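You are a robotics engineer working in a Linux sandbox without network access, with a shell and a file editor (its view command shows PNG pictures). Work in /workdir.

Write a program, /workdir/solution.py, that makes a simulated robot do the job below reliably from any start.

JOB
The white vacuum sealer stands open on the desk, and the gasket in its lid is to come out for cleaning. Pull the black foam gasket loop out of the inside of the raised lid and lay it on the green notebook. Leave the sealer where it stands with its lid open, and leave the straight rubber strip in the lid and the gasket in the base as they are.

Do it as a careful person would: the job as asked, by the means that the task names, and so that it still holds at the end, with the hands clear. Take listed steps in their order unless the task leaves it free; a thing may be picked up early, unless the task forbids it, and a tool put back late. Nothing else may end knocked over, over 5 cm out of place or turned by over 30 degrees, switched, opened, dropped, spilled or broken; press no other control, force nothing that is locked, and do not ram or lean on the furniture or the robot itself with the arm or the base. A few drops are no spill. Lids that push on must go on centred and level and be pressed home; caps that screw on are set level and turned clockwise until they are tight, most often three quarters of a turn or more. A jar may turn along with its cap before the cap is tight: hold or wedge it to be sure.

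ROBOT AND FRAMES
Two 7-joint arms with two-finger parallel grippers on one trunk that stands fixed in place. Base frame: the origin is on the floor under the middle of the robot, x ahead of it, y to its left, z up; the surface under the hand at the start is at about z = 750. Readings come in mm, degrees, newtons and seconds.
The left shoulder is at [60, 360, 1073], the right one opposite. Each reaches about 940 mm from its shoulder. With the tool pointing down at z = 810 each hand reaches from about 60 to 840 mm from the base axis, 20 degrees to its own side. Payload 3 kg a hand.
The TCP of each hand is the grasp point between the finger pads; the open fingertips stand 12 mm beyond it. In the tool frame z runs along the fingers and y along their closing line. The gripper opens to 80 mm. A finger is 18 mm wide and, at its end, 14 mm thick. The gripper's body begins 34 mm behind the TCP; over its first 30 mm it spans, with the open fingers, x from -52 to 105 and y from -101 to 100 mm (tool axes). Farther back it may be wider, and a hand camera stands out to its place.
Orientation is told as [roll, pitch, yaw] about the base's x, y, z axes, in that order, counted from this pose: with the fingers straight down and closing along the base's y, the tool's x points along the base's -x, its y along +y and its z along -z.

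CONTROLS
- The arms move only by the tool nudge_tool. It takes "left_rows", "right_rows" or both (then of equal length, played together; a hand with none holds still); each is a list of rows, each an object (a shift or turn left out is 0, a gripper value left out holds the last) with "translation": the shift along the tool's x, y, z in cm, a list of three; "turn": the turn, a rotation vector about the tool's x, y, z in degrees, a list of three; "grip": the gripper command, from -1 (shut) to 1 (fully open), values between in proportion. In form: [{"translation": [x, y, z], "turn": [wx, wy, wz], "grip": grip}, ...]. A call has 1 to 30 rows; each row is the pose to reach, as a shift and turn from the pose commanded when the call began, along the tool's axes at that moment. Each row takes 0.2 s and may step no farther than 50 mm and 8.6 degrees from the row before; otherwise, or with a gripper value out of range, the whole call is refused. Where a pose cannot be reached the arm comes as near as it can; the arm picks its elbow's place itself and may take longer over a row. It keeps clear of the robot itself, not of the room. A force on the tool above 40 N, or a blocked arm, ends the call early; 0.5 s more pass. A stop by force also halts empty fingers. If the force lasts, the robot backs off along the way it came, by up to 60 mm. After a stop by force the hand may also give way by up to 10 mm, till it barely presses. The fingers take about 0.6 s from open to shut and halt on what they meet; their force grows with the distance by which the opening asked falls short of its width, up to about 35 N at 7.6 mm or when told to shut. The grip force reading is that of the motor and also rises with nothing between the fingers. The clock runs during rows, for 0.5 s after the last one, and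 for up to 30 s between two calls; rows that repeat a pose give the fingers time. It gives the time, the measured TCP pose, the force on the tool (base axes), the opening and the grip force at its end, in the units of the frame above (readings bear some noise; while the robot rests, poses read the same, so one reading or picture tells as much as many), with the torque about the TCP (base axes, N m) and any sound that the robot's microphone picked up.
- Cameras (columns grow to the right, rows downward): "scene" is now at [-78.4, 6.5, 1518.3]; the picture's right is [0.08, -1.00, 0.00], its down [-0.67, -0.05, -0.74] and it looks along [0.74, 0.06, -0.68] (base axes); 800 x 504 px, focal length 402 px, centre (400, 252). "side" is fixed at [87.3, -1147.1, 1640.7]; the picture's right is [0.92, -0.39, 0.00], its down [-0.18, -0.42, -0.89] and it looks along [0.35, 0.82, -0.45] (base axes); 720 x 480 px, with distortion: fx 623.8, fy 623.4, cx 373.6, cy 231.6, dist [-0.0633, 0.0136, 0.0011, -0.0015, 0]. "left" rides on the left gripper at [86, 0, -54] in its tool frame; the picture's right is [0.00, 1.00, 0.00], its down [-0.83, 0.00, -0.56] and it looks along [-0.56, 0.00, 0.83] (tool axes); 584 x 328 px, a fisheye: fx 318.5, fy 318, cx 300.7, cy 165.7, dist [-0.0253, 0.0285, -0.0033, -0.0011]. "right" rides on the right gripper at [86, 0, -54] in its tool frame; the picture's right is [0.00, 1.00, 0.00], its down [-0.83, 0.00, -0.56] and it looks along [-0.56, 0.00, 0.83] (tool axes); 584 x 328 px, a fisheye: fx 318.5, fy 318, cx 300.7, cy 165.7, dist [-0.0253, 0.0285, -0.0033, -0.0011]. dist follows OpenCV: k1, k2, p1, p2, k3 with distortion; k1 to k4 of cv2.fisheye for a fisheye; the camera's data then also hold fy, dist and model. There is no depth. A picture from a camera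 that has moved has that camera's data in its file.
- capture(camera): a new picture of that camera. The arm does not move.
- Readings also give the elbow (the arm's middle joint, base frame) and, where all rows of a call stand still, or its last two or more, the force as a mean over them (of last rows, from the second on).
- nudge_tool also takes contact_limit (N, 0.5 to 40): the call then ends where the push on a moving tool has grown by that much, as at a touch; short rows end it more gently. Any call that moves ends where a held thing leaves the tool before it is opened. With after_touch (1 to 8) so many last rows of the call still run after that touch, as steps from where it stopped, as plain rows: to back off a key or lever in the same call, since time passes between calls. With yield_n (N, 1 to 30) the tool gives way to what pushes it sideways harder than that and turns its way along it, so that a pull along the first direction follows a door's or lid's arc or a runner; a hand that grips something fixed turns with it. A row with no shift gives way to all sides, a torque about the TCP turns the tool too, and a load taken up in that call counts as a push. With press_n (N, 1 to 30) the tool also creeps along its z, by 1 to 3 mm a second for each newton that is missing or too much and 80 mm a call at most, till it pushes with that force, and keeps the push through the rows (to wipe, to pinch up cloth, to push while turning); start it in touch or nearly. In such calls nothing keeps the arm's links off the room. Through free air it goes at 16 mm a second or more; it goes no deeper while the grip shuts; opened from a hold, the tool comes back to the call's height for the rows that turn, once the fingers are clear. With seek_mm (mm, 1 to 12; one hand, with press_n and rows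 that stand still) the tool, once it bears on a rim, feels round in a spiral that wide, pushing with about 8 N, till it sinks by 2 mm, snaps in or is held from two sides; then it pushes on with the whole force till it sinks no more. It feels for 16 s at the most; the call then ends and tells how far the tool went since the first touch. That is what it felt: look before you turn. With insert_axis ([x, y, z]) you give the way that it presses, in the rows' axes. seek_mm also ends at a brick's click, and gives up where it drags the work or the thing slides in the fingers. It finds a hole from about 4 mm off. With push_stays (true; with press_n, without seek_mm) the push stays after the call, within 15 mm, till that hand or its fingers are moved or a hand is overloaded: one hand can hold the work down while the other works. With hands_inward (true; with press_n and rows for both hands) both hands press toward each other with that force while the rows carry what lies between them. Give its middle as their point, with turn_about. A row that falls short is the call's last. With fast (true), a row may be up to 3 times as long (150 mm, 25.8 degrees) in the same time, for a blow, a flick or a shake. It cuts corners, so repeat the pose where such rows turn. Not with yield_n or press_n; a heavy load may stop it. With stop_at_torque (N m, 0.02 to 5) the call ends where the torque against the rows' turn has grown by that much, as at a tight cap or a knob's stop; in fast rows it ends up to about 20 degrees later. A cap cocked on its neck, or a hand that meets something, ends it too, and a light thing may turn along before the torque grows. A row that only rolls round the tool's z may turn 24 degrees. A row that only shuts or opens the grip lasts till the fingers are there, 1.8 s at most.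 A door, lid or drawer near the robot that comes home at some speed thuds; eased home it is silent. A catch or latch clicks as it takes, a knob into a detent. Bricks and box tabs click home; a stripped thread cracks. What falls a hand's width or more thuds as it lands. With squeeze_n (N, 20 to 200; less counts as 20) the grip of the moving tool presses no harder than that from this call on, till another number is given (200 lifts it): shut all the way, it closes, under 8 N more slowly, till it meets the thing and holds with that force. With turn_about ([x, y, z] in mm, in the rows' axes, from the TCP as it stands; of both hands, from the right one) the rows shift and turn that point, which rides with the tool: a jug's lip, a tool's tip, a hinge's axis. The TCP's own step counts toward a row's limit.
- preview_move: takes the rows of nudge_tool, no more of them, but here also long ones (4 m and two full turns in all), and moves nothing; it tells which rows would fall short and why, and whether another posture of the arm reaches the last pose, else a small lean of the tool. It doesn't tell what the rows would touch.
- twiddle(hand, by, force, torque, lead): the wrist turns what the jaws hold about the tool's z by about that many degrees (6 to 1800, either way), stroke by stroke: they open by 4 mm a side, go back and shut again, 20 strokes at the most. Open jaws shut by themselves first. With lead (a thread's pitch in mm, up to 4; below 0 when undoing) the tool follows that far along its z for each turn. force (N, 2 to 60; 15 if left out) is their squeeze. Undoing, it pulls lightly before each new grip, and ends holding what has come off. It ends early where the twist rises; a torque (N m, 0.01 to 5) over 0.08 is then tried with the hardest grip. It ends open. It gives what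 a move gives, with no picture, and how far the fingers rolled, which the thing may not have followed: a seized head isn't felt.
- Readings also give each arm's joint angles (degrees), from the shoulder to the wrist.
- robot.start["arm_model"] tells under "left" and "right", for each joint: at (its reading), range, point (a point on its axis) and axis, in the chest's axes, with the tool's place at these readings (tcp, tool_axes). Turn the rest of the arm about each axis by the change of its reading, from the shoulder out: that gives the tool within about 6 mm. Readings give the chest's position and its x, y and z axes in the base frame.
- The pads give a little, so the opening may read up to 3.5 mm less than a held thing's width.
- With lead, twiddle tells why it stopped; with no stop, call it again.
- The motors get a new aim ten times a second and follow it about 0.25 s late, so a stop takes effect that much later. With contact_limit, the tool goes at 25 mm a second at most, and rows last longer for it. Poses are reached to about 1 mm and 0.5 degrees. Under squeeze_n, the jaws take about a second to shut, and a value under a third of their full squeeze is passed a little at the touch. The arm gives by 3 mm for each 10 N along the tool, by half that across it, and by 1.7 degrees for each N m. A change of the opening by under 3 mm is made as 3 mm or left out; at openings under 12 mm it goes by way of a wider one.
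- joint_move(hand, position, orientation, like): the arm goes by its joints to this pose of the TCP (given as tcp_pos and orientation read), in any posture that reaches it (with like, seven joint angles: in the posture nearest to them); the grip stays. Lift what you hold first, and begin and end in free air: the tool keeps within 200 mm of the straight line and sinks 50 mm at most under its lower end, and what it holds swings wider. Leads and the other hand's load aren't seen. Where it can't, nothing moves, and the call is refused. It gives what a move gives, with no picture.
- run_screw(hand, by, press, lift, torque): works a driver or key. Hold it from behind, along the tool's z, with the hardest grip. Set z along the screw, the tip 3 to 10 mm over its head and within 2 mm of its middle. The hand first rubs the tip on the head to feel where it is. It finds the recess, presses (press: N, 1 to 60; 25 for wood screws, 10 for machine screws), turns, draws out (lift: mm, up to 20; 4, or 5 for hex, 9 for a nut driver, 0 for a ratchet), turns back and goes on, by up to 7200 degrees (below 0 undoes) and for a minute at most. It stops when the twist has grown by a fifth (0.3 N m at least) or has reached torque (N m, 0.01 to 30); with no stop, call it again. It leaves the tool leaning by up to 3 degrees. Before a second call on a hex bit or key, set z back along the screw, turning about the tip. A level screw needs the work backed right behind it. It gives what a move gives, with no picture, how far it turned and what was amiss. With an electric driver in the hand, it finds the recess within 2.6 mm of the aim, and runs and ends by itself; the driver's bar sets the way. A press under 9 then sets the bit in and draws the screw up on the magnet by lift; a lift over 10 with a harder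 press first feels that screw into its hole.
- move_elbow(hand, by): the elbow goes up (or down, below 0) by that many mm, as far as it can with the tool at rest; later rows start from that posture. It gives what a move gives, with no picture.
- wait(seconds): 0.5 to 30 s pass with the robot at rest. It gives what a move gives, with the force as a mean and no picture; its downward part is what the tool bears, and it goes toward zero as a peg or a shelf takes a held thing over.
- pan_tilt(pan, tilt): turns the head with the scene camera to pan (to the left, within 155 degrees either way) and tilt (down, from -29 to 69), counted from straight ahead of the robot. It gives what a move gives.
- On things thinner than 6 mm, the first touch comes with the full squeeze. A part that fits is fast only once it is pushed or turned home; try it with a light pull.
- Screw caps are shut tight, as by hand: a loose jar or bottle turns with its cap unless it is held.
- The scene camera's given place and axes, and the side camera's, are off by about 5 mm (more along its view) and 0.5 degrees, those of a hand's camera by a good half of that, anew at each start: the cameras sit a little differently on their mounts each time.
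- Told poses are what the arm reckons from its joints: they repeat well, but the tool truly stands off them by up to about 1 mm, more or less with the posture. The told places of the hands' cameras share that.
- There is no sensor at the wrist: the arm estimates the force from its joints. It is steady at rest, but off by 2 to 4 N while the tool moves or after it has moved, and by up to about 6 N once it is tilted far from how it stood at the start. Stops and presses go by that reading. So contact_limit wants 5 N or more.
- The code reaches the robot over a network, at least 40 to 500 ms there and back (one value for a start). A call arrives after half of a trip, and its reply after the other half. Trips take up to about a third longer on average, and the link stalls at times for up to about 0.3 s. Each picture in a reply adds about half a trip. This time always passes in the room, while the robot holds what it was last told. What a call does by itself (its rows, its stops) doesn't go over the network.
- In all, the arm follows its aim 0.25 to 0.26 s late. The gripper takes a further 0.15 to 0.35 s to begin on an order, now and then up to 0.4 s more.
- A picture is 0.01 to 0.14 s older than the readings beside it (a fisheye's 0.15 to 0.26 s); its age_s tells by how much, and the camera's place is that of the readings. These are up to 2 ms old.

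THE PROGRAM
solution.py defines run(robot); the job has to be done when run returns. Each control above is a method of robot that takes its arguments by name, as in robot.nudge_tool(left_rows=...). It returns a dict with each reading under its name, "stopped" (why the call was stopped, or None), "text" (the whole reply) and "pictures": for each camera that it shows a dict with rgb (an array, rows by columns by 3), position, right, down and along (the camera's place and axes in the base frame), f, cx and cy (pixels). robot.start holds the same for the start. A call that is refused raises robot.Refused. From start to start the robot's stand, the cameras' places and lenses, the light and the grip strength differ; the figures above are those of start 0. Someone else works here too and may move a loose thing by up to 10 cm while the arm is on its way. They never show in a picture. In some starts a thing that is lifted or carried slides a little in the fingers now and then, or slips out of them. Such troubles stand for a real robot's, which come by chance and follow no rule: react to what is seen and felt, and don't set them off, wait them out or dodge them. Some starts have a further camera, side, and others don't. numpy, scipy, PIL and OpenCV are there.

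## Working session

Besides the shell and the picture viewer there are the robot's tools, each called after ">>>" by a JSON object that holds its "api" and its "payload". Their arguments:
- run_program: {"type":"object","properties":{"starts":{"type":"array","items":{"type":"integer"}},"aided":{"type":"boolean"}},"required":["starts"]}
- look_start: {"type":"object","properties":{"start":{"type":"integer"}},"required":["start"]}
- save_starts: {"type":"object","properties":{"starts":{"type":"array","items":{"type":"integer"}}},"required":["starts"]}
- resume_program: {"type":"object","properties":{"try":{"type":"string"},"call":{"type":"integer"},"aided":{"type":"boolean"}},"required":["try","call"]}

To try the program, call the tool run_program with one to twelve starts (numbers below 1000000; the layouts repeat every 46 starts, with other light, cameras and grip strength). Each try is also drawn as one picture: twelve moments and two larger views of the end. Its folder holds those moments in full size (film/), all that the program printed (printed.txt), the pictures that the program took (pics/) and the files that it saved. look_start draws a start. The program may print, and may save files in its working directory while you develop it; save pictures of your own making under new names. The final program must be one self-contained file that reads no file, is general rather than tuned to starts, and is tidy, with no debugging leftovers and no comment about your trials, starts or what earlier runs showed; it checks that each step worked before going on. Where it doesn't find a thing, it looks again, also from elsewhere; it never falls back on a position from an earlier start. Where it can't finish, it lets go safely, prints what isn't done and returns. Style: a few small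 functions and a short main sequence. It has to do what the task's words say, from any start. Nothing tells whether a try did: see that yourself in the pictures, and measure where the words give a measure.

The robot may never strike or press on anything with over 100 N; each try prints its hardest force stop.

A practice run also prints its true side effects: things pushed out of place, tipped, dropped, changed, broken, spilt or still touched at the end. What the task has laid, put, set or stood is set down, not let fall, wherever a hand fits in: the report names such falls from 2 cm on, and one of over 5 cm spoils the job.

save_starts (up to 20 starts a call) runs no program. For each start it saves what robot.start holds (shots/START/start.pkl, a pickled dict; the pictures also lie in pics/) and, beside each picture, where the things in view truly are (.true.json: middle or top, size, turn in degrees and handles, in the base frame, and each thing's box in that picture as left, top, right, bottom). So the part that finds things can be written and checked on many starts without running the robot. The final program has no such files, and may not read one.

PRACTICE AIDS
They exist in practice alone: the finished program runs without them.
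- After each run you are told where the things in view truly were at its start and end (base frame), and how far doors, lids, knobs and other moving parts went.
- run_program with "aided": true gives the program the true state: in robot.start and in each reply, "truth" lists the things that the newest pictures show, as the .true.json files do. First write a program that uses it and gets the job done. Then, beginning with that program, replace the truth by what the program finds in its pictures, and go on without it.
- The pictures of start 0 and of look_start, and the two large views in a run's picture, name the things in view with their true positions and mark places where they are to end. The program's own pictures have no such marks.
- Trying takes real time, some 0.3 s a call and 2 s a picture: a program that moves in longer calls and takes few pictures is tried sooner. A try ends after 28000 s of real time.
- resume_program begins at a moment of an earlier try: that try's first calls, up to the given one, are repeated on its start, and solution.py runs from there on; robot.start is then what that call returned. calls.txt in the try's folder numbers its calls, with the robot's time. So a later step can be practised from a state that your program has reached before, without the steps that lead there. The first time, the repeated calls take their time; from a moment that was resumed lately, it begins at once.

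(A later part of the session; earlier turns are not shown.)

```bash
cd /workdir && cat sol/d_job.py
```

```text
# ---------------------------------------------------------------- out of the lid

HOVER = 35
BRACE_POSTURE = [20, 55, 10, 78, -90, 30, 15]
PINCH_POSTURE = [35, 50, -25, 95, 125, 28, -75]


def heel_at(base, x, z):
    """The left tool's pose with one fingertip's outer edge at this place of the base, the other up by the lid."""
    return base @ shift(x, 10, z) @ turn('y', -47) @ turn('z', -90) @ DOWN @ shift(0, 44, -12)


def tips_at(lid, depth, aside=0):
    """The right tool's pose with the fingertips' corners astride the gasket's slanting right end."""
    return (lid @ shift(depth, -142.8, 19) @ turn('x', 34) @ shift(z=aside)
            @ turn('y', -47) @ DOWN @ shift(9, 0, -12))


def measure_sealer(left, base):
    """Bring the left hand over the sealer; the base's pose as its camera sees it."""
    left.swing(heel_at(base, -120, 100), BRACE_POSTURE)
    far = left.look()
    base, lid, match = fit_sealer([far], base, base @ AJAR, [30, 30, 2, 0, 0, 2, 5], 8000)
    require(match > 0.17, 'the sealer is not where the head saw it')
    left.reach(heel_at(base, -75, 30), gap=60)
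    near = left.look()
    base, lid, _ = fit_sealer([far, near], base, lid, [3, 5, 3, 0.5, 0.5, 0.6, 2])
    require(near.match(BASE, base) > 0.12, 'the sealer has moved')
    return base


def brace(left, base):
    """Press the sealer down with one finger; the other holds the lid against its stop."""
    left.reach(heel_at(base, -52.3, 4), step=8, contact_limit=10)
    left.move(heel_at(base, -52.3, -1), step=2)
    left.nudge([{}] * 10, press_n=20, push_stays=True, insert_axis=(-left.aim[2, :3]).tolist())
    require(left.force[2] > 10 and distance(left.pose, heel_at(base, -52.3, -2)) < 6,
            'the left hand does not hold the sealer')


def measure_lid(right, base, lid):
    """Bring the right hand in front of the gasket's end; the lid's pose as its camera sees it."""
    right.swing(shift(z=90) @ tips_at(lid, -90), PINCH_POSTURE)
    right.reach(tips_at(lid, -55, 35), gap=9)
    far = right.look()
    base, lid, match = fit_sealer([far], base, lid, [5, 10, 3, 0.6, 1.5, 1, 4], 4000)
    require(match > 0.16, 'the right camera does not make out the lid')
    right.reach(tips_at(lid, -25, 25))
    near = right.look()
    base, lid, _ = fit_sealer([far, near], base, lid, [2, 2, 2, 0.5, 1, 0.5, 2])
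    require(near.match(SEATED_TIPS, lid) > 0.04, "the gasket's end is not in its groove")
    return lid


def pinch_and_pull(right, lid):
    """Pinch the gasket's end and draw it out of its groove; the gasket's pose in the tool's frame."""
    right.reach(tips_at(lid, -10, 4), step=10)
    right.reach(tips_at(lid, -3), step=4)
    right.move(tips_at(lid, 5.5), step=2, contact_limit=6)
    right.grip(SHUT)
    held = inv(right.pose) @ lid @ SEAT
    if not right.holds():
        right.grip(9)
    right.move(tips_at(lid, -3), step=1)
    right.move(tips_at(lid, -15), step=2)
    require(right.holds(), 'the fingers did not get the gasket out of the lid')
    return held


def pull_out(left, right, base):
    """Take the gasket out of the lid and clear of the sealer; its pose in the right tool's frame."""
    lid = base @ turn('y', 8)
    try:
        brace(left, base)
        lid = measure_lid(right, base @ turn('y', -1), lid)
        held = pinch_and_pull(right, lid)
    finally:
        left.aim = left.pose
        left.move(heel_at(base, -56, 16), step=4)
        left.move(heel_at(base, -130, 130))
        if distance(right.pose, tips_at(lid, 0)) < 90:
            right.move(shift(z=5) @ tips_at(lid, -110), step=20)
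    require(right.holds(), 'the gasket slipped out of the fingers')
    return held


# ---------------------------------------------------------------- after a slip

def edge_at(pose, lean):
    """The tool's pose with the fingertips' lower edge at this pose, leaning toward its -x."""
    return pose @ turn('y', -lean) @ DOWN @ shift(-9, 0, -12)


def rake(right, start, lean, *path):
    """Lower the edge of the shut fingers to the start pose and draw it lightly along a path of (x, z) from there."""
    right.reach(edge_at(start @ shift(-20, 0, 110), lean), gap=SHUT)
    right.reach(edge_at(start @ shift(z=18), lean), step=15, contact_limit=10)
    for x, z in ((0, 0), *path):
        right.move(edge_at(start @ shift(x, 0, z), lean), step=3, contact_limit=9)
    right.move(shift(z=60) @ right.aim)


def lift(right, gasket):
    """Lift the gasket, which is in the shut fingers; its pose in the tool's frame."""
    require(right.holds(), 'the fingers missed the gasket')
    held = inv(right.pose) @ gasket
    right.move(shift(z=HOVER) @ right.aim, step=10)
    require(right.holds(), 'the gasket slipped out of the fingers')
    return held


def take_from_base(right, base):
    """Line the gasket up against the heating strip with one finger in its loop, and pinch its slanting end."""
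    end = base @ shift(-23, -148)
    right.reach(edge_at(end @ shift(-30, 0, 110), 28), gap=60)
    right.reach(edge_at(end @ shift(z=15), 28), step=15, contact_limit=10)
    right.move(edge_at(end @ shift(z=1.5), 28), step=2, contact_limit=8)
    right.move(edge_at(end @ shift(-9, 0, 1), 28), step=1)
    right.grip(16)
    right.move(edge_at(end @ shift(-12, 5, 1) @ turn('z', -28), 28), step=0.5)
    right.grip(SHUT)
    if not right.holds():  # It may be on or against the sealer's front: brush it from there onto the desk.
        rake(right, base @ shift(-38, 0, 2.5), 28, (-32, 0), (-31, -12), (-65, -15))
    return lift(right, base @ lying(-29, 0, -1, 90))


def measure_loose_gasket(right, gasket, base):
    """The gasket's pose as the hand's camera sees it from above."""
    right.reach(gasket @ turn('y', -90) @ shift(-45, 0, 135) @ DOWN, gap=OPEN)
    gasket = see_gasket(right.look(), base)
    require(gasket is not None, "the hand's camera does not find the gasket")
    return gasket


def take_from_desk(right, gasket, base):
    """Take the gasket by its middle, after drawing it away from the sealer if the hand needs room."""
    gasket = measure_loose_gasket(right, gasket, base)
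    lacking = place(inv(base) @ gasket)[0] + 122
    if lacking > 0:
        rake(right, gasket @ turn('y', -90) @ shift(-1, 0, -1.5), 16, (-lacking - 14, 0))
        gasket = measure_loose_gasket(right, shift(*-lacking * base[:3, 0]) @ gasket, base)
        require(place(inv(base) @ gasket)[0] < -118, 'the gasket is still too near the sealer')
    grasp = gasket @ turn('y', -90) @ turn('z', 90) @ shift(z=9) @ DOWN
    right.reach(shift(z=110) @ grasp, gap=55)
    right.reach(shift(z=26) @ grasp, contact_limit=10)
    right.move(shift(z=-4) @ grasp, step=3, contact_limit=8)
    right.move(shift(z=1.5) @ right.pose)
    right.grip(SHUT)
    return lift(right, shift(z=right.pose[2, 3] - grasp[2, 3] - 1) @ gasket)


# ---------------------------------------------------------------- onto the notebook

def across(notebook):
    """The gasket's pose along that diagonal of the notebook which runs most nearly ahead and to the left."""
    diagonals = heading(notebook[:3, 0]) + np.array([1, -1]) * (heading(NOTEBOOK_HALF) - 3)
    return lying(*place(notebook), 45 + min((diagonals + 45) % 180 - 90, key=abs))


def lay_down(right, held, notebook):
    """Carry the gasket low over the notebook, check that the notebook is still there, and set it down."""
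    for _ in range(4):
        right.reach(shift(z=HOVER) @ across(notebook) @ inv(held), step=20)
        expected, seen = notebook, find(see_notebook, chain([right.look()], Head(right.robot)))
        notebook = expected if seen is None else seen
        if distance(notebook, expected) < 25:
            break
    goal = across(notebook) @ inv(held)
    right.reach(shift(z=15) @ goal, step=10)
    right.move(shift(z=1) @ goal, step=4, contact_limit=8)
    require(right.holds(), 'the gasket slipped out of the fingers')
    right.let_go()


# ---------------------------------------------------------------- the job

ATTEMPTS = 6
Scene = namedtuple('Scene', 'base notebook seated loose')


def survey(left, right):
    """Take the arms out of the way and see where things are."""
    right.park()
    left.park()
    head = Head(left.robot)
    sealer, notebook = find(see_sealer, head), find(see_notebook, head)
    require(sealer is not None, 'the open sealer is not in sight')
    require(notebook is not None, 'the notebook is not in sight')
    base, seated = sealer
    return Scene(base, notebook, seated, None if seated else find(see_gasket, head, base))


def take_gasket(left, right, scene):
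    """Get the gasket into the right hand from the lid, the sealer's base or the desk; its pose in the tool's frame."""
    if scene.seated:
        return pull_out(left, right, measure_sealer(left, scene.base))
    if scene.loose is not None:
        return take_from_desk(right, scene.loose, scene.base)
    base = measure_sealer(left, scene.base)
    left.park()
    return take_from_base(right, base)


def run(robot):
    left, right = Arm(robot, 'left'), Arm(robot, 'right')
    for _ in range(ATTEMPTS):
        try:
            scene = survey(left, right)
            lay_down(right, take_gasket(left, right, scene), scene.notebook)
            scene = survey(left, right)
            require(scene.loose is not None and distance(scene.loose, scene.notebook) < 50,
                    'the gasket does not lie on the notebook')
            print('Done: the gasket lies on the notebook and the sealer stands open.')
            return
        except (Trouble, robot.Refused) as trouble:
            print(f'Trouble: {trouble}')
    for arm in (right, left):
        with suppress(Trouble, robot.Refused):
            arm.park()
    print('Not done: the gasket has not been laid on the notebook.')
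```

```bash
cd /workdir && ls && cat build.sh drop.sh && cat solution.py
```

```text
__pycache__
build.sh
dev
drop.sh
move.sh
pics
runs
shots
sol
solution.py
start0
#!/bin/sh
cd /workdir; cat sol/[a-y]_*.py > solution.py
for f in "$@"; do cat sol/z_$f.txt >> solution.py; done
python -m py_compile solution.py
#!/bin/sh
# drop.sh start:distance ...
cd /workdir; ./build.sh debug
python - "$@" <<'P'
import sys,pickle
D={}
for a in sys.argv[1:]:
    s,d=a.split(':'); D[round(pickle.load(open(f'/workdir/shots/{s}/start.pkl','rb'))['right_tcp_pos'][0])]=int(d)
t=open('sol/z_drop.txt').read().split('\n'); t[1]=f'DROPS = {D}'
open('solution.py','a').write('\n'.join(t))
P
python -m py_compile solution.py
"""Pull the foam gasket out of the vacuum sealer's lid and lay it on the green notebook.

The left hand holds the sealer down and its lid open while the right hand pinches one end of the
gasket. Things are found by fitting their edges to the pictures. Poses are 4 x 4 matrices, in mm.
"""
from collections import namedtuple
from contextlib import suppress
from itertools import chain

import cv2
import numpy as np
from numpy.linalg import inv, norm
from scipy.ndimage import map_coordinates
from scipy.spatial.transform import Rotation


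class Trouble(Exception):
    """A step did not work."""


def require(condition, complaint):
    if not condition:
        raise Trouble(complaint)


# ---------------------------------------------------------------- poses

def pose_of(place, axes):
    pose = np.zeros(np.shape(axes)[:-2] + (4, 4))
    pose[..., :3, :3], pose[..., :3, 3], pose[..., 3, 3] = axes, place, 1
    return pose


def shift(x=0, y=0, z=0):
    return pose_of([x, y, z], np.eye(3))


def spin(vector):
    return pose_of(0, Rotation.from_rotvec(vector, degrees=True).as_matrix())


def turn(axis, degrees):
    return spin(np.multiply.outer(degrees, np.eye(3)['xyz'.index(axis)]))


def place(pose):
    return pose[:3, 3]


def rotation(pose):
    return Rotation.from_matrix(pose[:3, :3])


def heading(vector):
    return np.degrees(np.arctan2(vector[1], vector[0]))


def distance(pose, other):
    return norm(place(pose - other))


# ---------------------------------------------------------------- shapes

def edges(*paths, spacing):
    """Points along the paths, and their directions. The darker side is to the right of a path."""
    points, directions = [], []
    for path in paths:
        corners = np.array(path, float)
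        for a, b in zip(corners, corners[1:]):
            count = max(1, round(norm(b - a) / spacing))
            points += [[*(a + (b - a) * (k + 0.5) / count), 1] for k in range(count)]
            directions += [[*(b - a) / norm(b - a), 0]] * count
    return np.array([points, directions])


def mirrored(*paths):
    """The paths and their mirror images across y = 0."""
    return [*paths, *([(x, -y, z) for x, y, z in path[::-1]] for path in paths)]


def bars(*rows):
    """Edges along y, each as (x, z, half length); the length is negative where the dark side is below."""
    return edges(*([(x, -half, z), (x, half, z)] for x, z, half in rows), spacing=10)


def tips(*corners):
    """Both ends of the gasket loop, from the (length, width) corners of one quarter of it."""
    quarter = [(0, -y, z) for y, z in corners]
    return mirrored(quarter + [(x, y, -z) for x, y, z in quarter[::-1]])


def join(*shapes):
    return np.concatenate(shapes, axis=1)


def reverse(shape):
    return shape * [[[1]], [[-1]]]


DESK = 750
HINGE_HEIGHT = 34
GASKET_HALF_THICKNESS = 3
NOTEBOOK_THICKNESS = 12.5
NOTEBOOK_HALF = np.array([105, 75])

# The sealer's base and lid have their origin in the middle of the hinge: x to the back, y to the left, z up.
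SEAT = shift(3.7, 0, 24.5)
BASE = join(
    bars((-61.3, -29.8, -150), (-55.8, -4, 150), (-46, -2, -145), (-42.2, -1.2, 145),
         (-33.4, -1.8, -135), (-16.2, -4.5, 135), (-10.5, -2.8, -135)),
    edges(*mirrored([(-44, -153.2, -1.5), (-56, -153.2, -1.5)], [(-50, -176.5, 0), (-18, -176.5, 0)]), spacing=3))
SEATED_TIPS = join(
    edges(*tips((130, 12.7), (138, 12.7), (141.5, 11.3), (148, 2.7), (154, 2.7)), spacing=2.5),
    reverse(edges(*tips((130, 8.1), (136, 8.1), (139.5, 6.3), (143.2, 1)), spacing=2.5))) @ shift(2, 0, 24.5).T
SEATED_RUNS = bars((-0.5, 11.5, 130), (4, 16.4, -130), (2.5, 32.1, 130), (2.2, 38.2, -130))
LID = join(bars((0.5, -1.5, -150), (2.5, 40.5, 145), (2.5, 49, -145), (0.8, 61, -150), (17, 61, 150)),
           SEATED_RUNS, SEATED_TIPS)
AJAR = turn('y', 6)

# The four quarters of the loose gasket's centre line: x through its thickness, y along it.
QUARTERS = [edges(np.multiply([(0, 0, 10.4), (0, 138, 10.4), (0, 146, 1), (0, 152, 1)], (0, y, z)), spacing=2)[0]
            for y in (1, -1) for z in (1, -1)]

NOTEBOOK = edges([(*NOTEBOOK_HALF * side, 0) for side in ((1, 1), (-1, 1), (-1, -1), (1, -1), (1, 1))], spacing=8)

# The open fingertips in the tool's frame, and the hand camera's nominal place there.
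FINGERS = edges(*mirrored([(9, 49.6, 10.5), (9, 49.6, -3)], [(8, 49, -4), (-7.5, 49, -4)]), spacing=1)
MOUNT = shift(86, 0, -54.5) @ turn('y', -34.22) @ turn('z', 90)


# ---------------------------------------------------------------- vision

class View:
    """A picture with its lens and the camera's pose."""

    def __init__(self, picture, pose=None):
        if pose is None:
            pose = pose_of(picture['position'], np.transpose([picture[k] for k in ('right', 'down', 'along')]))
        self.lens, self.pose = picture, pose
        rgb = cv2.GaussianBlur(picture['rgb'].astype(np.float32), (0, 0), 0.8)
        grey = rgb.mean(axis=2)
        self.light = np.log(grey + 5)
        self.shade = grey / (cv2.GaussianBlur(grey, (0, 0), 8) + 10)
        self.green = np.clip(5 * (rgb[..., 1] - rgb[..., ::2].max(axis=2)) / (rgb[..., 1] + 10) - 0.5, 0, 1)

    def sample(self, image, points):
        """The image's values at points given in the camera's frame; NaN where they are out of sight."""
        side = norm(points[..., :2], axis=-1) + 1e-9
        if self.lens.get('model') == 'fisheye':
            angle = np.arctan2(side, points[..., 2])
            scale = angle * np.polyval([*self.lens['dist'][::-1], 1], angle ** 2) / side
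        else:
            scale = 1 / np.maximum(points[..., 2], 1e-3)
        column = self.lens['cx'] + self.lens['f'] * scale * points[..., 0]
        row = self.lens['cy'] + self.lens.get('fy', self.lens['f']) * scale * points[..., 1]
        return map_coordinates(image, [row, column], order=1, cval=np.nan)

    def overhead(self, image, plane, xs, ys):
        """A grid of points on a plane, and the image's values there."""
        x, y = np.meshgrid(xs, ys, indexing='ij')
        grid = np.dstack([x, y, np.zeros(x.shape), np.ones(x.shape)]) @ plane.T
        return grid[..., :3], self.sample(image, grid @ inv(self.pose)[:3].T)

    def contrast(self, shape, poses, image='shade', reach=0):
        """For each pose and edge point, how much brighter the edge's left side is than its right side."""
        points, directions = shape[:, None] @ (inv(self.pose) @ poses)[..., :3, :].swapaxes(-1, -2)
        across = np.cross(directions, points)
        across /= norm(across, axis=-1, keepdims=True)
        reach = np.maximum(reach, norm(points, axis=-1, keepdims=True) / self.lens['f'])
        left, right = (self.sample(getattr(self, image), points + across * d) for d in (reach, -reach))
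        return np.nan_to_num(left - right)

    def match(self, shape, pose):
        return self.contrast(shape, pose).mean()


def search(score, spread, trials=2000):
    """The offsets with the best score: drawn at random within the spread, then narrowed down."""
    random = np.random.default_rng(0)
    spread = np.array(spread, float)
    pool = random.uniform(-1, 1, (trials, len(spread)))
    for keep in (120, 90, 60, 45) + (30,) * 16:
        scores = np.concatenate([score(part * spread) for part in np.array_split(pool, len(pool) // 200)])
        best = pool[np.argsort(0.004 * (pool ** 2).sum(axis=1) - scores)[:keep]]
        steps = random.multivariate_normal(np.zeros(len(spread)), np.cov(best.T), 200)
        steps *= random.uniform(0.1, 1, (200, 1)) ** 2
        leaps = np.repeat(best[:1], 100, axis=0)
        leaps[range(100), random.integers(len(spread), size=100)] = random.uniform(-1, 1, 100)
        pool = np.vstack([best, best[random.integers(keep // 2, size=200)] + steps, leaps])
    offsets = best[:1] * spread
    return offsets, score(offsets)[0]


def displaced(pose, offsets):
    """The pose shifted and turned along its own axes by each row of offsets."""
    return pose @ pose_of(offsets[:, :3], np.eye(3)[None].repeat(len(offsets), 0)) @ spin(offsets[:, 3:6])


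def fit(views, shape, pose, spread, trials=2000, **how):
    """The pose near the given one at which the shape matches the views best, and how well it does."""
    def score(offsets):
        return np.hstack([view.contrast(shape, displaced(pose, offsets), **how) for view in views]).mean(axis=-1)

    offsets, match = search(score, spread, trials)
    return displaced(pose, offsets)[0], match


def fit_sealer(views, base, lid, spread, trials=2000):
    """Like fit, for the base and the lid together; the seventh spread is the hinge's."""
    def poses(offsets):
        bases = displaced(base, offsets)
        return bases, bases @ inv(base) @ lid @ turn('y', offsets[:, 6])

    def score(offsets):
        parts = [view.contrast(*part) for view in views for part in zip((BASE, LID), poses(offsets))]
        return np.hstack(parts).mean(axis=-1)

    offsets, match = search(score, spread, trials)
    return *(pose[0] for pose in poses(offsets)), match


def see_sealer(view):
    """The rough pose of the open sealer's base and whether the gasket is in its lid; None if it does not show."""
    guess = shift(700, 0, DESK + HINGE_HEIGHT)
    base, lid, match = fit_sealer([view], guess, guess @ AJAR, [250, 350, 0, 0, 0, 35, 4], 25000)
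    return (base, view.match(SEATED_RUNS, lid) > 0.1) if match > 0.15 else None


def see_notebook(view):
    """The pose of the notebook's cover, or None if too little of it shows."""
    cover = shift(z=DESK + NOTEBOOK_THICKNESS)
    grid, green = view.overhead(view.green, cover, range(150, 1000, 4), range(-700, 700, 4))
    labels = cv2.connectedComponents((green > 0.5).astype(np.uint8))[1]
    if not labels.any():
        return None
    middle = grid[labels == np.bincount(labels[labels > 0]).argmax()].mean(axis=0)
    pose, match = fit([view], NOTEBOOK, shift(*middle), [70, 70, 0, 0, 0, 90], 5000, image='green', reach=5)
    return pose if match > 0.4 else None


def lying(x, y, z, direction):
    """The pose of the gasket flat on a surface at height z."""
    return shift(x, y, z + GASKET_HALF_THICKNESS) @ turn('z', direction - 90) @ turn('y', 90)


def see_gasket(view, base):
    """The pose of the gasket if it lies in front of the sealer, else None: a loop of thin dark lines."""
    grid, light = view.overhead(view.light, base @ shift(z=3 - HINGE_HEIGHT), range(-560, -60, 2), range(-400, 300, 2))
    lines = np.minimum(cv2.morphologyEx(np.nan_to_num(light), cv2.MORPH_BLACKHAT, np.ones((7, 7))), 0.2)
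    lines -= cv2.GaussianBlur(lines, (0, 0), 4)

    def along(points):
        rows, columns = np.round(points[:, :2] / 2 + 80).astype(int).T
        kernel = np.zeros((161, 161), np.float32)
        kernel[rows, columns] = 1 / len(points)
        return cv2.filter2D(lines, -1, kernel, borderType=cv2.BORDER_CONSTANT)

    best, pose = 0.025, None
    for direction in range(-15, 165):
        turned = lying(0, 0, 0, direction - heading(base[:3, 0]))
        match = np.min([along(quarter @ turned.T) for quarter in QUARTERS], axis=0)
        if match.max() > best:
            best, pose = match.max(), lying(*grid.reshape(-1, 3)[match.argmax(), :2], DESK, direction)
    return pose


# ---------------------------------------------------------------- the robot

DOWN = turn('y', 180)
SHUT, OPEN = 0, 80


class Arm:
    """One arm, moved to poses in the base frame, with its camera calibrated on its own fingertips."""

    def __init__(self, robot, hand):
        self.robot, self.hand = robot, hand
        self.read(robot.start)
        self.aim, self.shut, self.open_gap = self.pose, False, self.gap
        self.rest = shift(450, 400 if hand == 'left' else -400, DESK + 300) @ DOWN
        self.rest_posture = list(robot.start[f'{hand}_joint angles'])
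        self.mount, self.mount_match = MOUNT, 0
        self.calibrate(robot.start['pictures'][hand])

    def read(self, reply):
        axes = Rotation.from_euler('xyz', reply[f'{self.hand}_orientation'], degrees=True).as_matrix()
        self.pose = pose_of(reply[f'{self.hand}_tcp_pos'], axes) @ DOWN
        self.gap = reply[f'{self.hand}_finger_gap']
        self.force = np.array(reply[f'{self.hand}_ft_force'])
        self.stopped = reply.get('stopped')

    def calibrate(self, picture):
        fingers, match = fit([View(picture, MOUNT)], FINGERS, np.eye(4), [9, 9, 9, 0.6, 0.6, 0.6], 6000)
        if match > self.mount_match:
            self.mount, self.mount_match = inv(fingers) @ MOUNT, match

    def picture(self):
        self.read(self.robot.wait(seconds=0.5))
        return self.robot.capture(camera=self.hand)['pictures'][self.hand]

    def look(self):
        picture = self.picture()
        return View(picture, self.pose @ self.mount)

    def nudge(self, rows, **options):
        self.read(self.robot.nudge_tool(**{f'{self.hand}_rows': rows}, **options))

    def grip(self, gap):
        self.shut, self.open_gap = gap == SHUT, self.gap
        self.nudge([{'grip': gap / 40 - 1}] * 3)

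    def let_go(self):
        """Open as wide as before the grip, since the foam springs back, and rise."""
        self.grip(self.open_gap + 2)
        self.move(shift(z=60) @ self.aim, step=10)

    def holds(self):
        return self.shut and self.gap > 0.7

    def move(self, goal, step=30, gap=None, **options):
        """Go straight to the goal. Rows count from the last commanded pose, which self.aim estimates."""
        way = inv(self.aim) @ goal
        vector = rotation(way).as_rotvec(degrees=True)
        count = int(min(30, 1 + max(norm(place(way)) / step, norm(vector) / 5)))
        grip = {} if gap is None else {'grip': gap / 40 - 1}
        self.shut &= gap is None
        self.nudge([{'translation': (place(way) * part / 10).tolist(), 'turn': (vector * part).tolist(), **grip}
                    for part in np.arange(1, count + 1) / count], **options)
        if self.stopped or distance(self.pose, goal) > 4:
            self.aim = self.pose
        elif norm(self.force) > 4.5:
            self.aim = goal
        else:
            self.aim = pose_of((place(goal) + place(self.pose)) / 2,
                               Rotation.from_matrix([goal[:3, :3], self.pose[:3, :3]]).mean().as_matrix())

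    def reach(self, goal, **options):
        """Like move, but the hand has to get there."""
        self.move(goal, **options)
        require(not self.stopped, f'the {self.hand} hand was {self.stopped}')
        require(distance(self.pose, goal) < 4, f'the {self.hand} hand did not get to its place')

    def swing(self, goal, posture):
        """Go to the goal by the joints, through free air."""
        angles = rotation(goal @ DOWN).as_euler('xyz', degrees=True)
        self.read(self.robot.joint_move(hand=self.hand, position=place(goal).tolist(),
                                        orientation=angles.tolist(), like=posture))
        self.aim = self.pose if self.stopped else goal
        require(not self.stopped, f'the {self.hand} arm was stopped on its way')

    def park(self):
        """Set down what is held, then go up and aside, out of the head camera's view."""
        if self.holds():
            self.move(shift(z=DESK - self.aim[2, 3]) @ self.aim, step=5, contact_limit=7)
            self.let_go()
        if distance(self.pose, self.rest) > 10:
            self.move(shift(z=max(0, DESK + 200 - self.aim[2, 3])) @ self.aim, gap=OPEN)
            self.swing(self.rest, self.rest_posture)
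        if self.mount_match < 0.35:
            self.calibrate(self.picture())


class Head:
    """The head camera's views as things stand now: straight ahead first, from other angles when more are asked for."""

    def __init__(self, robot):
        self.robot, self.views = robot, {}

    def __iter__(self):
        for pan, tilt in ((0, 42), (20, 48), (-20, 48)):
            if pan not in self.views:
                self.robot.pan_tilt(pan=pan, tilt=tilt)
                self.robot.wait(seconds=0.5)
                self.views[pan] = View(self.robot.capture(camera='scene')['pictures']['scene'])
            yield self.views[pan]


def find(see, views, *context):
    """What the first of the views shows in which the thing is seen at all, else None."""
    return next((pose for pose in (see(view, *context) for view in views) if pose is not None), None)


# ---------------------------------------------------------------- out of the lid

HOVER = 35
BRACE_POSTURE = [20, 55, 10, 78, -90, 30, 15]
PINCH_POSTURE = [35, 50, -25, 95, 125, 28, -75]


def heel_at(base, x, z):
    """The left tool's pose with one fingertip's outer edge at this place of the base, the other up by the lid."""
    return base @ shift(x, 10, z) @ turn('y', -47) @ turn('z', -90) @ DOWN @ shift(0, 44, -12)


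def tips_at(lid, depth, aside=0):
    """The right tool's pose with the fingertips' corners astride the gasket's slanting right end."""
    return (lid @ shift(depth, -142.8, 19) @ turn('x', 34) @ shift(z=aside)
            @ turn('y', -47) @ DOWN @ shift(9, 0, -12))


def measure_sealer(left, base):
    """Bring the left hand over the sealer; the base's pose as its camera sees it."""
    left.swing(heel_at(base, -120, 100), BRACE_POSTURE)
    far = left.look()
    base, lid, match = fit_sealer([far], base, base @ AJAR, [30, 30, 2, 0, 0, 2, 5], 8000)
    require(match > 0.17, 'the sealer is not where the head saw it')
    left.reach(heel_at(base, -75, 30), gap=60)
    near = left.look()
    base, lid, _ = fit_sealer([far, near], base, lid, [3, 5, 3, 0.5, 0.5, 0.6, 2])
    require(near.match(BASE, base) > 0.12, 'the sealer has moved')
    return base


def brace(left, base):
    """Press the sealer down with one finger; the other holds the lid against its stop."""
    left.reach(heel_at(base, -52.3, 4), step=8, contact_limit=10)
    left.move(heel_at(base, -52.3, -1), step=2)
    left.nudge([{}] * 10, press_n=20, push_stays=True, insert_axis=(-left.aim[2, :3]).tolist())
    require(left.force[2] > 10 and distance(left.pose, heel_at(base, -52.3, -2)) < 6,
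            'the left hand does not hold the sealer')


def measure_lid(right, base, lid):
    """Bring the right hand in front of the gasket's end; the lid's pose as its camera sees it."""
    right.swing(shift(z=90) @ tips_at(lid, -90), PINCH_POSTURE)
    right.reach(tips_at(lid, -55, 35), gap=9)
    far = right.look()
    base, lid, match = fit_sealer([far], base, lid, [5, 10, 3, 0.6, 1.5, 1, 4], 4000)
    require(match > 0.16, 'the right camera does not make out the lid')
    right.reach(tips_at(lid, -25, 25))
    near = right.look()
    base, lid, _ = fit_sealer([far, near], base, lid, [2, 2, 2, 0.5, 1, 0.5, 2])
    require(near.match(SEATED_TIPS, lid) > 0.04, "the gasket's end is not in its groove")
    return lid


def pinch_and_pull(right, lid):
    """Pinch the gasket's end and draw it out of its groove; the gasket's pose in the tool's frame."""
    right.reach(tips_at(lid, -10, 4), step=10)
    right.reach(tips_at(lid, -3), step=4)
    right.move(tips_at(lid, 5.5), step=2, contact_limit=6)
    right.grip(SHUT)
    held = inv(right.pose) @ lid @ SEAT
    if not right.holds():
        right.grip(9)
    right.move(tips_at(lid, -3), step=1)
    right.move(tips_at(lid, -15), step=2)
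    require(right.holds(), 'the fingers did not get the gasket out of the lid')
    return held


def pull_out(left, right, base):
    """Take the gasket out of the lid and clear of the sealer; its pose in the right tool's frame."""
    lid = base @ turn('y', 8)
    try:
        brace(left, base)
        lid = measure_lid(right, base @ turn('y', -1), lid)
        held = pinch_and_pull(right, lid)
    finally:
        left.aim = left.pose
        left.move(heel_at(base, -56, 16), step=4)
        left.move(heel_at(base, -130, 130))
        if distance(right.pose, tips_at(lid, 0)) < 90:
            right.move(shift(z=5) @ tips_at(lid, -110), step=20)
    require(right.holds(), 'the gasket slipped out of the fingers')
    return held


# ---------------------------------------------------------------- after a slip

def edge_at(pose, lean):
    """The tool's pose with the fingertips' lower edge at this pose, leaning toward its -x."""
    return pose @ turn('y', -lean) @ DOWN @ shift(-9, 0, -12)


def rake(right, start, lean, *path):
    """Lower the edge of the shut fingers to the start pose and draw it lightly along a path of (x, z) from there."""
    right.reach(edge_at(start @ shift(-20, 0, 110), lean), gap=SHUT)
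    right.reach(edge_at(start @ shift(z=18), lean), step=15, contact_limit=10)
    for x, z in ((0, 0), *path):
        right.move(edge_at(start @ shift(x, 0, z), lean), step=3, contact_limit=9)
    right.move(shift(z=60) @ right.aim)


def lift(right, gasket):
    """Lift the gasket, which is in the shut fingers; its pose in the tool's frame."""
    require(right.holds(), 'the fingers missed the gasket')
    held = inv(right.pose) @ gasket
    right.move(shift(z=HOVER) @ right.aim, step=10)
    require(right.holds(), 'the gasket slipped out of the fingers')
    return held


def take_from_base(right, base):
    """Line the gasket up against the heating strip with one finger in its loop, and pinch its slanting end."""
    end = base @ shift(-23, -148)
    right.reach(edge_at(end @ shift(-30, 0, 110), 28), gap=60)
    right.reach(edge_at(end @ shift(z=15), 28), step=15, contact_limit=10)
    right.move(edge_at(end @ shift(z=1.5), 28), step=2, contact_limit=8)
    right.move(edge_at(end @ shift(-9, 0, 1), 28), step=1)
    right.grip(16)
    right.move(edge_at(end @ shift(-12, 5, 1) @ turn('z', -28), 28), step=0.5)
    right.grip(SHUT)
    if not right.holds():  # It may be on or against the sealer's front: brush it from there onto the desk.
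        rake(right, base @ shift(-38, 0, 2.5), 28, (-32, 0), (-31, -12), (-65, -15))
    return lift(right, base @ lying(-29, 0, -1, 90))


def measure_loose_gasket(right, gasket, base):
    """The gasket's pose as the hand's camera sees it from above."""
    right.reach(gasket @ turn('y', -90) @ shift(-45, 0, 135) @ DOWN, gap=OPEN)
    gasket = see_gasket(right.look(), base)
    require(gasket is not None, "the hand's camera does not find the gasket")
    return gasket


def take_from_desk(right, gasket, base):
    """Take the gasket by its middle, after drawing it away from the sealer if the hand needs room."""
    gasket = measure_loose_gasket(right, gasket, base)
    lacking = place(inv(base) @ gasket)[0] + 122
    if lacking > 0:
        rake(right, gasket @ turn('y', -90) @ shift(-1, 0, -1.5), 16, (-lacking - 14, 0))
        gasket = measure_loose_gasket(right, shift(*-lacking * base[:3, 0]) @ gasket, base)
        require(place(inv(base) @ gasket)[0] < -118, 'the gasket is still too near the sealer')
    grasp = gasket @ turn('y', -90) @ turn('z', 90) @ shift(z=9) @ DOWN
    right.reach(shift(z=110) @ grasp, gap=55)
    right.reach(shift(z=26) @ grasp, contact_limit=10)
    right.move(shift(z=-4) @ grasp, step=3, contact_limit=8)
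    right.move(shift(z=1.5) @ right.pose)
    right.grip(SHUT)
    return lift(right, shift(z=right.pose[2, 3] - grasp[2, 3] - 1) @ gasket)


# ---------------------------------------------------------------- onto the notebook

def across(notebook):
    """The gasket's pose along that diagonal of the notebook which runs most nearly ahead and to the left."""
    diagonals = heading(notebook[:3, 0]) + np.array([1, -1]) * (heading(NOTEBOOK_HALF) - 3)
    return lying(*place(notebook), 45 + min((diagonals + 45) % 180 - 90, key=abs))


def lay_down(right, held, notebook):
    """Carry the gasket low over the notebook, check that the notebook is still there, and set it down."""
    for _ in range(4):
        right.reach(shift(z=HOVER) @ across(notebook) @ inv(held), step=20)
        expected, seen = notebook, find(see_notebook, chain([right.look()], Head(right.robot)))
        notebook = expected if seen is None else seen
        if distance(notebook, expected) < 25:
            break
    goal = across(notebook) @ inv(held)
    right.reach(shift(z=15) @ goal, step=10)
    right.move(shift(z=1) @ goal, step=4, contact_limit=8)
    require(right.holds(), 'the gasket slipped out of the fingers')
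    right.let_go()


# ---------------------------------------------------------------- the job

ATTEMPTS = 6
Scene = namedtuple('Scene', 'base notebook seated loose')


def survey(left, right):
    """Take the arms out of the way and see where things are."""
    right.park()
    left.park()
    head = Head(left.robot)
    sealer, notebook = find(see_sealer, head), find(see_notebook, head)
    require(sealer is not None, 'the open sealer is not in sight')
    require(notebook is not None, 'the notebook is not in sight')
    base, seated = sealer
    return Scene(base, notebook, seated, None if seated else find(see_gasket, head, base))


def take_gasket(left, right, scene):
    """Get the gasket into the right hand from the lid, the sealer's base or the desk; its pose in the tool's frame."""
    if scene.seated:
        return pull_out(left, right, measure_sealer(left, scene.base))
    if scene.loose is not None:
        return take_from_desk(right, scene.loose, scene.base)
    base = measure_sealer(left, scene.base)
    left.park()
    return take_from_base(right, base)


def run(robot):
    left, right = Arm(robot, 'left'), Arm(robot, 'right')
    for _ in range(ATTEMPTS):
        try:
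            scene = survey(left, right)
            lay_down(right, take_gasket(left, right, scene), scene.notebook)
            scene = survey(left, right)
            require(scene.loose is not None and distance(scene.loose, scene.notebook) < 50,
                    'the gasket does not lie on the notebook')
            print('Done: the gasket lies on the notebook and the sealer stands open.')
            return
        except (Trouble, robot.Refused) as trouble:
            print(f'Trouble: {trouble}')
    for arm in (right, left):
        with suppress(Trouble, robot.Refused):
            arm.park()
    print('Not done: the gasket has not been laid on the notebook.')
```

```bash
cd /workdir && ./drop.sh 26:250 && cat sol/z_drop.txt && cat sol/z_debug.txt && ls runs | tail -30
```

```text
DROPS = dict(eval(open('/workdir/dev/drops.txt').read())) if False else {DROPS}
_nudge = Arm.nudge
def _n(self, rows, **o):
    key = round(self.robot.start['right_tcp_pos'][0])
    if self.hand == 'right' and self.holds() and 'translation' in rows[0] and not hasattr(self, 'dropped'):
        gone = getattr(self, 'gone', 0); limit = DROPS.get(key, 1e9)
        far = [gone + 10 * norm(r['translation']) for r in rows]; self.gone = far[-1]
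        if far[-1] > limit:
            k = next(i for i, f in enumerate(far) if f > limit); self.dropped = True; log('PRINT test drop', limit)
            rows = rows[:k + 2]
            for r in rows[max(0, k - 1):]: r['grip'] = -0.7
            _nudge(self, rows, **o); _nudge(self, [{'grip': -1}] * 3); self.stopped = 'test drop'; return
    _nudge(self, rows, **o)
Arm.nudge = _n


# ---- development only
import builtins
np.set_printoptions(precision=1, suppress=True, linewidth=200)
LOG = open('log.txt', 'w', buffering=1)
def log(*a): builtins.print(*a, file=LOG)
def print(*a): builtins.print(*a); log('PRINT', *a)
def brief(p): return f'{place(p)} rv{rotation(p).as_rotvec(degrees=True)}'
def _wrap(name, say):
    f = globals()[name]
    def g(*a, **k):
        r = f(*a, **k); log('  ', name, say(r)); return r
    globals()[name] = g
_wrap('fit', lambda r: f'{brief(r[0])} {r[1]:.2f}')
_wrap('fit_sealer', lambda r: f'{brief(r[0])} lid {np.degrees(rotation(inv(r[0]) @ r[1]).magnitude()):.1f} {r[2]:.2f}')
_wrap('see_gasket', lambda r: r is not None and f'{place(r)} {heading(r[:3, 1]):.0f}')
_read = Arm.read
def _r(self, reply):
    _read(self, reply)
    log(self.hand[0], reply['time_s'], place(self.pose), 'F', self.force, 'gap', self.gap, 'q', np.round(reply[self.hand + '_joint angles']).astype(int), self.stopped or '', reply.get('sound') or '')
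    T = [(t['name'][:8], t['centre'], t.get('yaw', t.get('now')), t.get('tilt')) for t in reply.get('truth', []) if t['name'] in ('upper foam gasket', 'vacuum sealer', 'notebook')]
    if T and T != getattr(Arm, 'T', None): log('     T', T); Arm.T = T
Arm.read = _r
_match = View.match
def _m(self, *a):
    r = _match(self, *a); log('   match', round(float(r), 2)); return r
View.match = _m
_run = run
def run(robot):
    for hand in ('left', 'right'):
        if hand not in robot.start.setdefault('pictures', {}):
            robot.start['pictures'][hand] = robot.capture(camera=hand)['pictures'][hand]
    _run(robot)
018_start10
018_start11
019_start12
019_start13
019_start14
019_start15
019_start16
019_start17
019_start18
019_start19
019_start20
019_start21
019_start22
019_start23
020_start19
020_start24
020_start25
020_start26
021_start24
021_start25
021_start26
022_start25
023_start25
024_start24
025_start24
026_start24
027_start5
027_start6
027_start7
027_start8
```

>>> {"api": "run_program", "payload": {"starts": [26], "aided": true}}

```text
start 26: the program ran to its end; ended at 116 s after 62 calls; force stops 0; side effects: none; picture: runs/028_start26/film.png
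truly, at the start (base frame, mm): sealer lid middle [813.0, -32.0, 815.0], turned to 93.0 degrees (shut 0.0, open 93.0); function three key middle [753.0, 273.0, 861.0], slid to -0.0 (shut 0.0, open 3.0); function four key middle [763.0, 257.0, 861.0], slid to -0.0 (shut 0.0, open 3.0); function two key middle [743.0, 289.0, 861.0], slid to -0.0 (shut 0.0, open 3.0); function five key middle [778.0, 233.0, 861.0], slid to -0.0 (shut 0.0, open 3.0); function one key middle [732.0, 305.0, 861.0], slid to -0.0 (shut 0.0, open 3.0); function six key middle [788.0, 217.0, 861.0], slid to -0.0 (shut 0.0, open 3.0); four key middle [749.0, 270.0, 840.0], slid to -0.0 (shut 0.0, open 3.0); five key middle [759.0, 254.0, 840.0], slid to -0.0 (shut 0.0, open 3.0); function seven key middle [799.0, 201.0, 861.0], slid to -0.0 (shut 0.0, open 3.0); three key middle [738.0, 286.0, 840.0], slid to -0.0 (shut 0.0, open 3.0); escape key middle [712.0, 337.0, 861.0], slid to -0.0 (shut 0.0, open 3.0); six key middle [769.0, 238.0, 840.0], slid to -0.0 (shut 0.0, open 3.0); stained hand towel middle [870.0, 198.0, 1013.0], its own corners [[749.0, 337.0, 898.0], [942.0, 31.0, 894.0], [973.0, 50.0, 846.0], [786.0, 354.0, 842.0]], 10% lying open; two key middle [728.0, 302.0, 840.0], slid to -0.0 (shut 0.0, open 3.0); seven key middle [779.0, 222.0, 840.0], slid to -0.0 (shut 0.0, open 3.0)
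truly, at the end (base frame, mm): sealer lid middle [817.0, -32.0, 813.0], turned to 100.0 degrees (shut 0.0, open 93.0); escape key middle [712.0, 337.0, 861.0], slid to -0.0 (shut 0.0, open 3.0); pink mouse left button middle [620.0, 339.0, 774.0], slid to -0.0 (shut 0.0, open 1.0); new sealing strip length middle [550.0, -524.0, 753.0], turned to -0.0 degrees (shut 0.0, open 50.0); grave key middle [708.0, 334.0, 840.0], slid to -0.0 (shut 0.0, open 3.0); pink mouse right button middle [647.0, 335.0, 774.0], slid to -0.0 (shut 0.0, open 1.0); one key middle [718.0, 318.0, 840.0], slid to -0.0 (shut 0.0, open 3.0); pink mouse middle [629.0, 305.0, 769.0], turned -8.0 degrees; tab key middle [707.0, 328.0, 822.0], slid to -0.0 (shut 0.0, open 3.0); function one key middle [732.0, 305.0, 861.0], slid to -0.0 (shut 0.0, open 3.0); new sealing strip length middle [550.0, -566.0, 753.0], turned to -0.0 degrees (shut 0.0, open 50.0); two key middle [728.0, 302.0, 840.0], slid to -0.0 (shut 0.0, open 3.0); caps lock key middle [704.0, 324.0, 803.0], slid to -0.0 (shut 0.0, open 3.0); q key middle [719.0, 308.0, 822.0], slid to -0.0 (shut 0.0, open 3.0); function two key middle [743.0, 289.0, 861.0], slid to -0.0 (shut 0.0, open 3.0); round mouse mat middle [617.0, 267.0, 751.0], turned -90.0 degrees
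truly, parts that move: sealer lid turns from 0 (shut) to 93 (open) degrees: 93 at the start, 93 to 100 on the way, 100 at the end; function three key slides from 0 (shut) to 3 (open) mm: -0 at the start, -0 to -0 on the way, -0 at the end; function four key slides from 0 (shut) to 3 (open) mm: -0 at the start, -0 to -0 on the way, -0 at the end; function two key slides from 0 (shut) to 3 (open) mm: -0 at the start, -0 to -0 on the way, -0 at the end; function five key slides from 0 (shut) to 3 (open) mm: -0 at the start, -0 to -0 on the way, -0 at the end; function one key slides from 0 (shut) to 3 (open) mm: -0 at the start, -0 to -0 on the way, -0 at the end; function six key slides from 0 (shut) to 3 (open) mm: -0 at the start, -0 to -0 on the way, -0 at the end; four key slides from 0 (shut) to 3 (open) mm: -0 at the start, -0 to -0 on the way, -0 at the end
Trouble: the right hand was test drop
Done: the gasket lies on the notebook and the sealer stands open.
```

```bash
cd /workdir && sed -n '/test drop/,$p' runs/028_start26/log.txt | cut -c1-220 | head -120
```

```text
PRINT test drop 250
r 57.9 [ 551.7 -219.7  817.8] F [ 0.3 -0.4  0.1] gap 12.2 q [ 34  22 -19 136  98  30 -21]  
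     T [('notebook', [540.0, -170.0, 756.0], -90.0, 0), ('upper fo', [647.0, -79.0, 764.0], -101.0, 8), ('vacuum s', [770.0, -38.0, 768.0], -82.0, 0)]
r 60.3 [ 551.7 -220.2  818.3] F [ 0.2 -0.4  0.5] gap 0.0 q [ 34  21 -19 136  98  30 -21]  
PRINT Trouble: the right hand was test drop
r 61.9 [ 551.7 -219.5  949.9] F [ 0.7 -0.7  0.4] gap 79.4 q [ 35   0 -20 143  67  26   9]  
     T [('upper fo', [647.0, -79.0, 764.0], -101.0, 8), ('notebook', [540.0, -170.0, 756.0], -90.0, 0), ('vacuum s', [770.0, -38.0, 768.0], -82.0, 0)]
r 64.3 [ 450.3 -400.2 1049.9] F [-1.2  0.   0.9] gap 79.4 q [ -5 -26  -1 148  -1  57  -5]  
     T [('upper fo', [647.0, -79.0, 764.0], -101.0, 8), ('vacuum s', [770.0, -38.0, 768.0], -82.0, 0)]
l 65.5 [689.9 -36.9 953.5] F [ 0.2 -0.3 -2.2] gap 80.2 q [ 21  33  17  98 -81  38  14]  
l 68.4 [ 450.1  399.7 1050.1] F [ 1.3 -1.2 -2.8] gap 80.2 q [-16 -26  10 148   5  58 -10]  
   fit_sealer [802.  -30.5 784. ] rv[0.  0.  7.4] lid 8.4 0.37
   match -0.05
   fit [ 538.3 -170.7  762.5] rv[ 0.  0. -0.] 0.77
   see_gasket [657.4 -81.7 753. ] 83
r 80.7 [612.7 -76.2 887.9] F [1.1 0.1 0.8] gap 79.4 q [ 14  27  14 111  -9  43  40]  
     T [('upper fo', [647.0, -79.0, 764.0], -101.0, 8), ('notebook', [540.0, -170.0, 756.0], -90.0, 0), ('vacuum s', [770.0, -38.0, 768.0], -82.0, 0)]
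r 81.9 [612.7 -76.4 888.2] F [0.9 0.3 0.5] gap 79.4 q [ 14  27  14 111  -9  43  40]  
   see_gasket [648.3 -88.9 753. ] 81
r 89.5 [648.5 -88.9 872. ] F [ 0.  -0.9  0.4] gap 55.5 q [  0  35  27 104 -21  46 -43]  
     T [('upper fo', [647.0, -79.0, 764.0], -101.0, 8), ('vacuum s', [770.0, -38.0, 768.0], -82.0, 0), ('notebook', [540.0, -170.0, 756.0], -90.0, 0)]
r 93.5 [648.4 -88.4 788.3] F [ 0.2 -0.1  1.4] gap 55.5 q [  2  44  24 102 -26  39 -40]  
r 95.7 [648.3 -88.7 775.1] F [0.5 0.  1.3] gap 55.5 q [  3  46  23 102 -27  38 -40] stopped in row 8 (right hand): the force on the tool changed by as much as was asked; the commanded pose now lies on the row's line, as 
r 96.5 [648.4 -88.8 776.1] F [0.5 0.4 0.7] gap 55.5 q [  3  46  23 102 -27  38 -40]  
r 98.1 [648.6 -89.1 776.2] F [ 1.  -0.5  0.8] gap 15.6 q [  3  45  23 102 -27  38 -39]  
     T [('upper fo', [650.0, -80.0, 764.0], -99.0, 9), ('vacuum s', [770.0, -38.0, 768.0], -82.0, 0), ('notebook', [540.0, -170.0, 756.0], -90.0, 0)]
r 99.6 [648.  -89.2 810.9] F [1.7 0.  0. ] gap 15.6 q [  1  41  25 104 -26  40 -40]  
     T [('upper fo', [650.0, -80.0, 799.0], -99.0, 9), ('vacuum s', [770.0, -38.0, 768.0], -82.0, 0), ('notebook', [540.0, -170.0, 756.0], -90.0, 0)]
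r 102.2 [ 538.  -170.4  811.1] F [ 1.6 -0.8  0.8] gap 15.6 q [  3  23  16 134 -17  25   1]  
     T [('upper fo', [546.0, -165.0, 799.0], -147.0, 8), ('notebook', [540.0, -170.0, 756.0], -90.0, 0), ('vacuum s', [770.0, -38.0, 768.0], -82.0, 0)]
r 103.3 [ 537.9 -170.5  810.8] F [ 1.6 -0.9  0.6] gap 15.6 q [  4  23  16 134 -17  25   2]  
     T [('upper fo', [546.0, -165.0, 799.0], -148.0, 8), ('notebook', [540.0, -170.0, 756.0], -90.0, 0), ('vacuum s', [770.0, -38.0, 768.0], -82.0, 0)]
   fit [ 535.8 -173.1  762.5] rv[0.  0.  0.3] 0.55
r 105.0 [ 536.3 -173.6  790.3] F [ 1.7  0.  -0.3] gap 15.6 q [  4  26  15 134 -18  22   2]  
     T [('upper fo', [545.0, -168.0, 778.0], -147.0, 9), ('notebook', [540.0, -170.0, 756.0], -90.0, 0), ('vacuum s', [770.0, -38.0, 768.0], -82.0, 0)]
r 106.4 [ 536.  -173.4  777.8] F [0.  0.  2.9] gap 15.6 q [  5  28  14 133 -19  20   3]  
     T [('upper fo', [544.0, -168.0, 767.0], -147.0, 4), ('notebook', [540.0, -170.0, 756.0], -90.0, 0), ('vacuum s', [770.0, -38.0, 768.0], -82.0, 0)]
r 108.2 [ 536.1 -173.4  776.1] F [ 1.1 -0.2 -0.8] gap 57.8 q [  5  28  14 133 -19  20   3]  
     T [('upper fo', [544.0, -168.0, 766.0], -147.0, 0), ('notebook', [540.0, -170.0, 756.0], -90.0, 0), ('vacuum s', [770.0, -38.0, 768.0], -82.0, 0)]
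r 110.0 [ 535.8 -173.3  836.9] F [ 1.  -1.6  0.8] gap 57.8 q [  2  19  18 135 -14  27  -1]  
r 111.5 [ 535.7 -173.3  949. ] F [ 0.2  0.2 -0.3] gap 79.4 q [ -1   4  23 134  -2  42  -9]  
r 113.2 [ 449.8 -400.2 1049.8] F [-0.4 -0.7 -0.4] gap 79.4 q [ -5 -26  -1 148   0  57  -6]  
   fit_sealer [801.1 -31.9 784. ] rv[0.  0.  7.4] lid 9.8 0.37
   match -0.04
   fit [ 541.7 -170.6  762.5] rv[ 0.  0. -0.] 0.79
   see_gasket [ 552.6 -169.   753. ] 32
PRINT Done: the gasket lies on the notebook and the sealer stands open.
```

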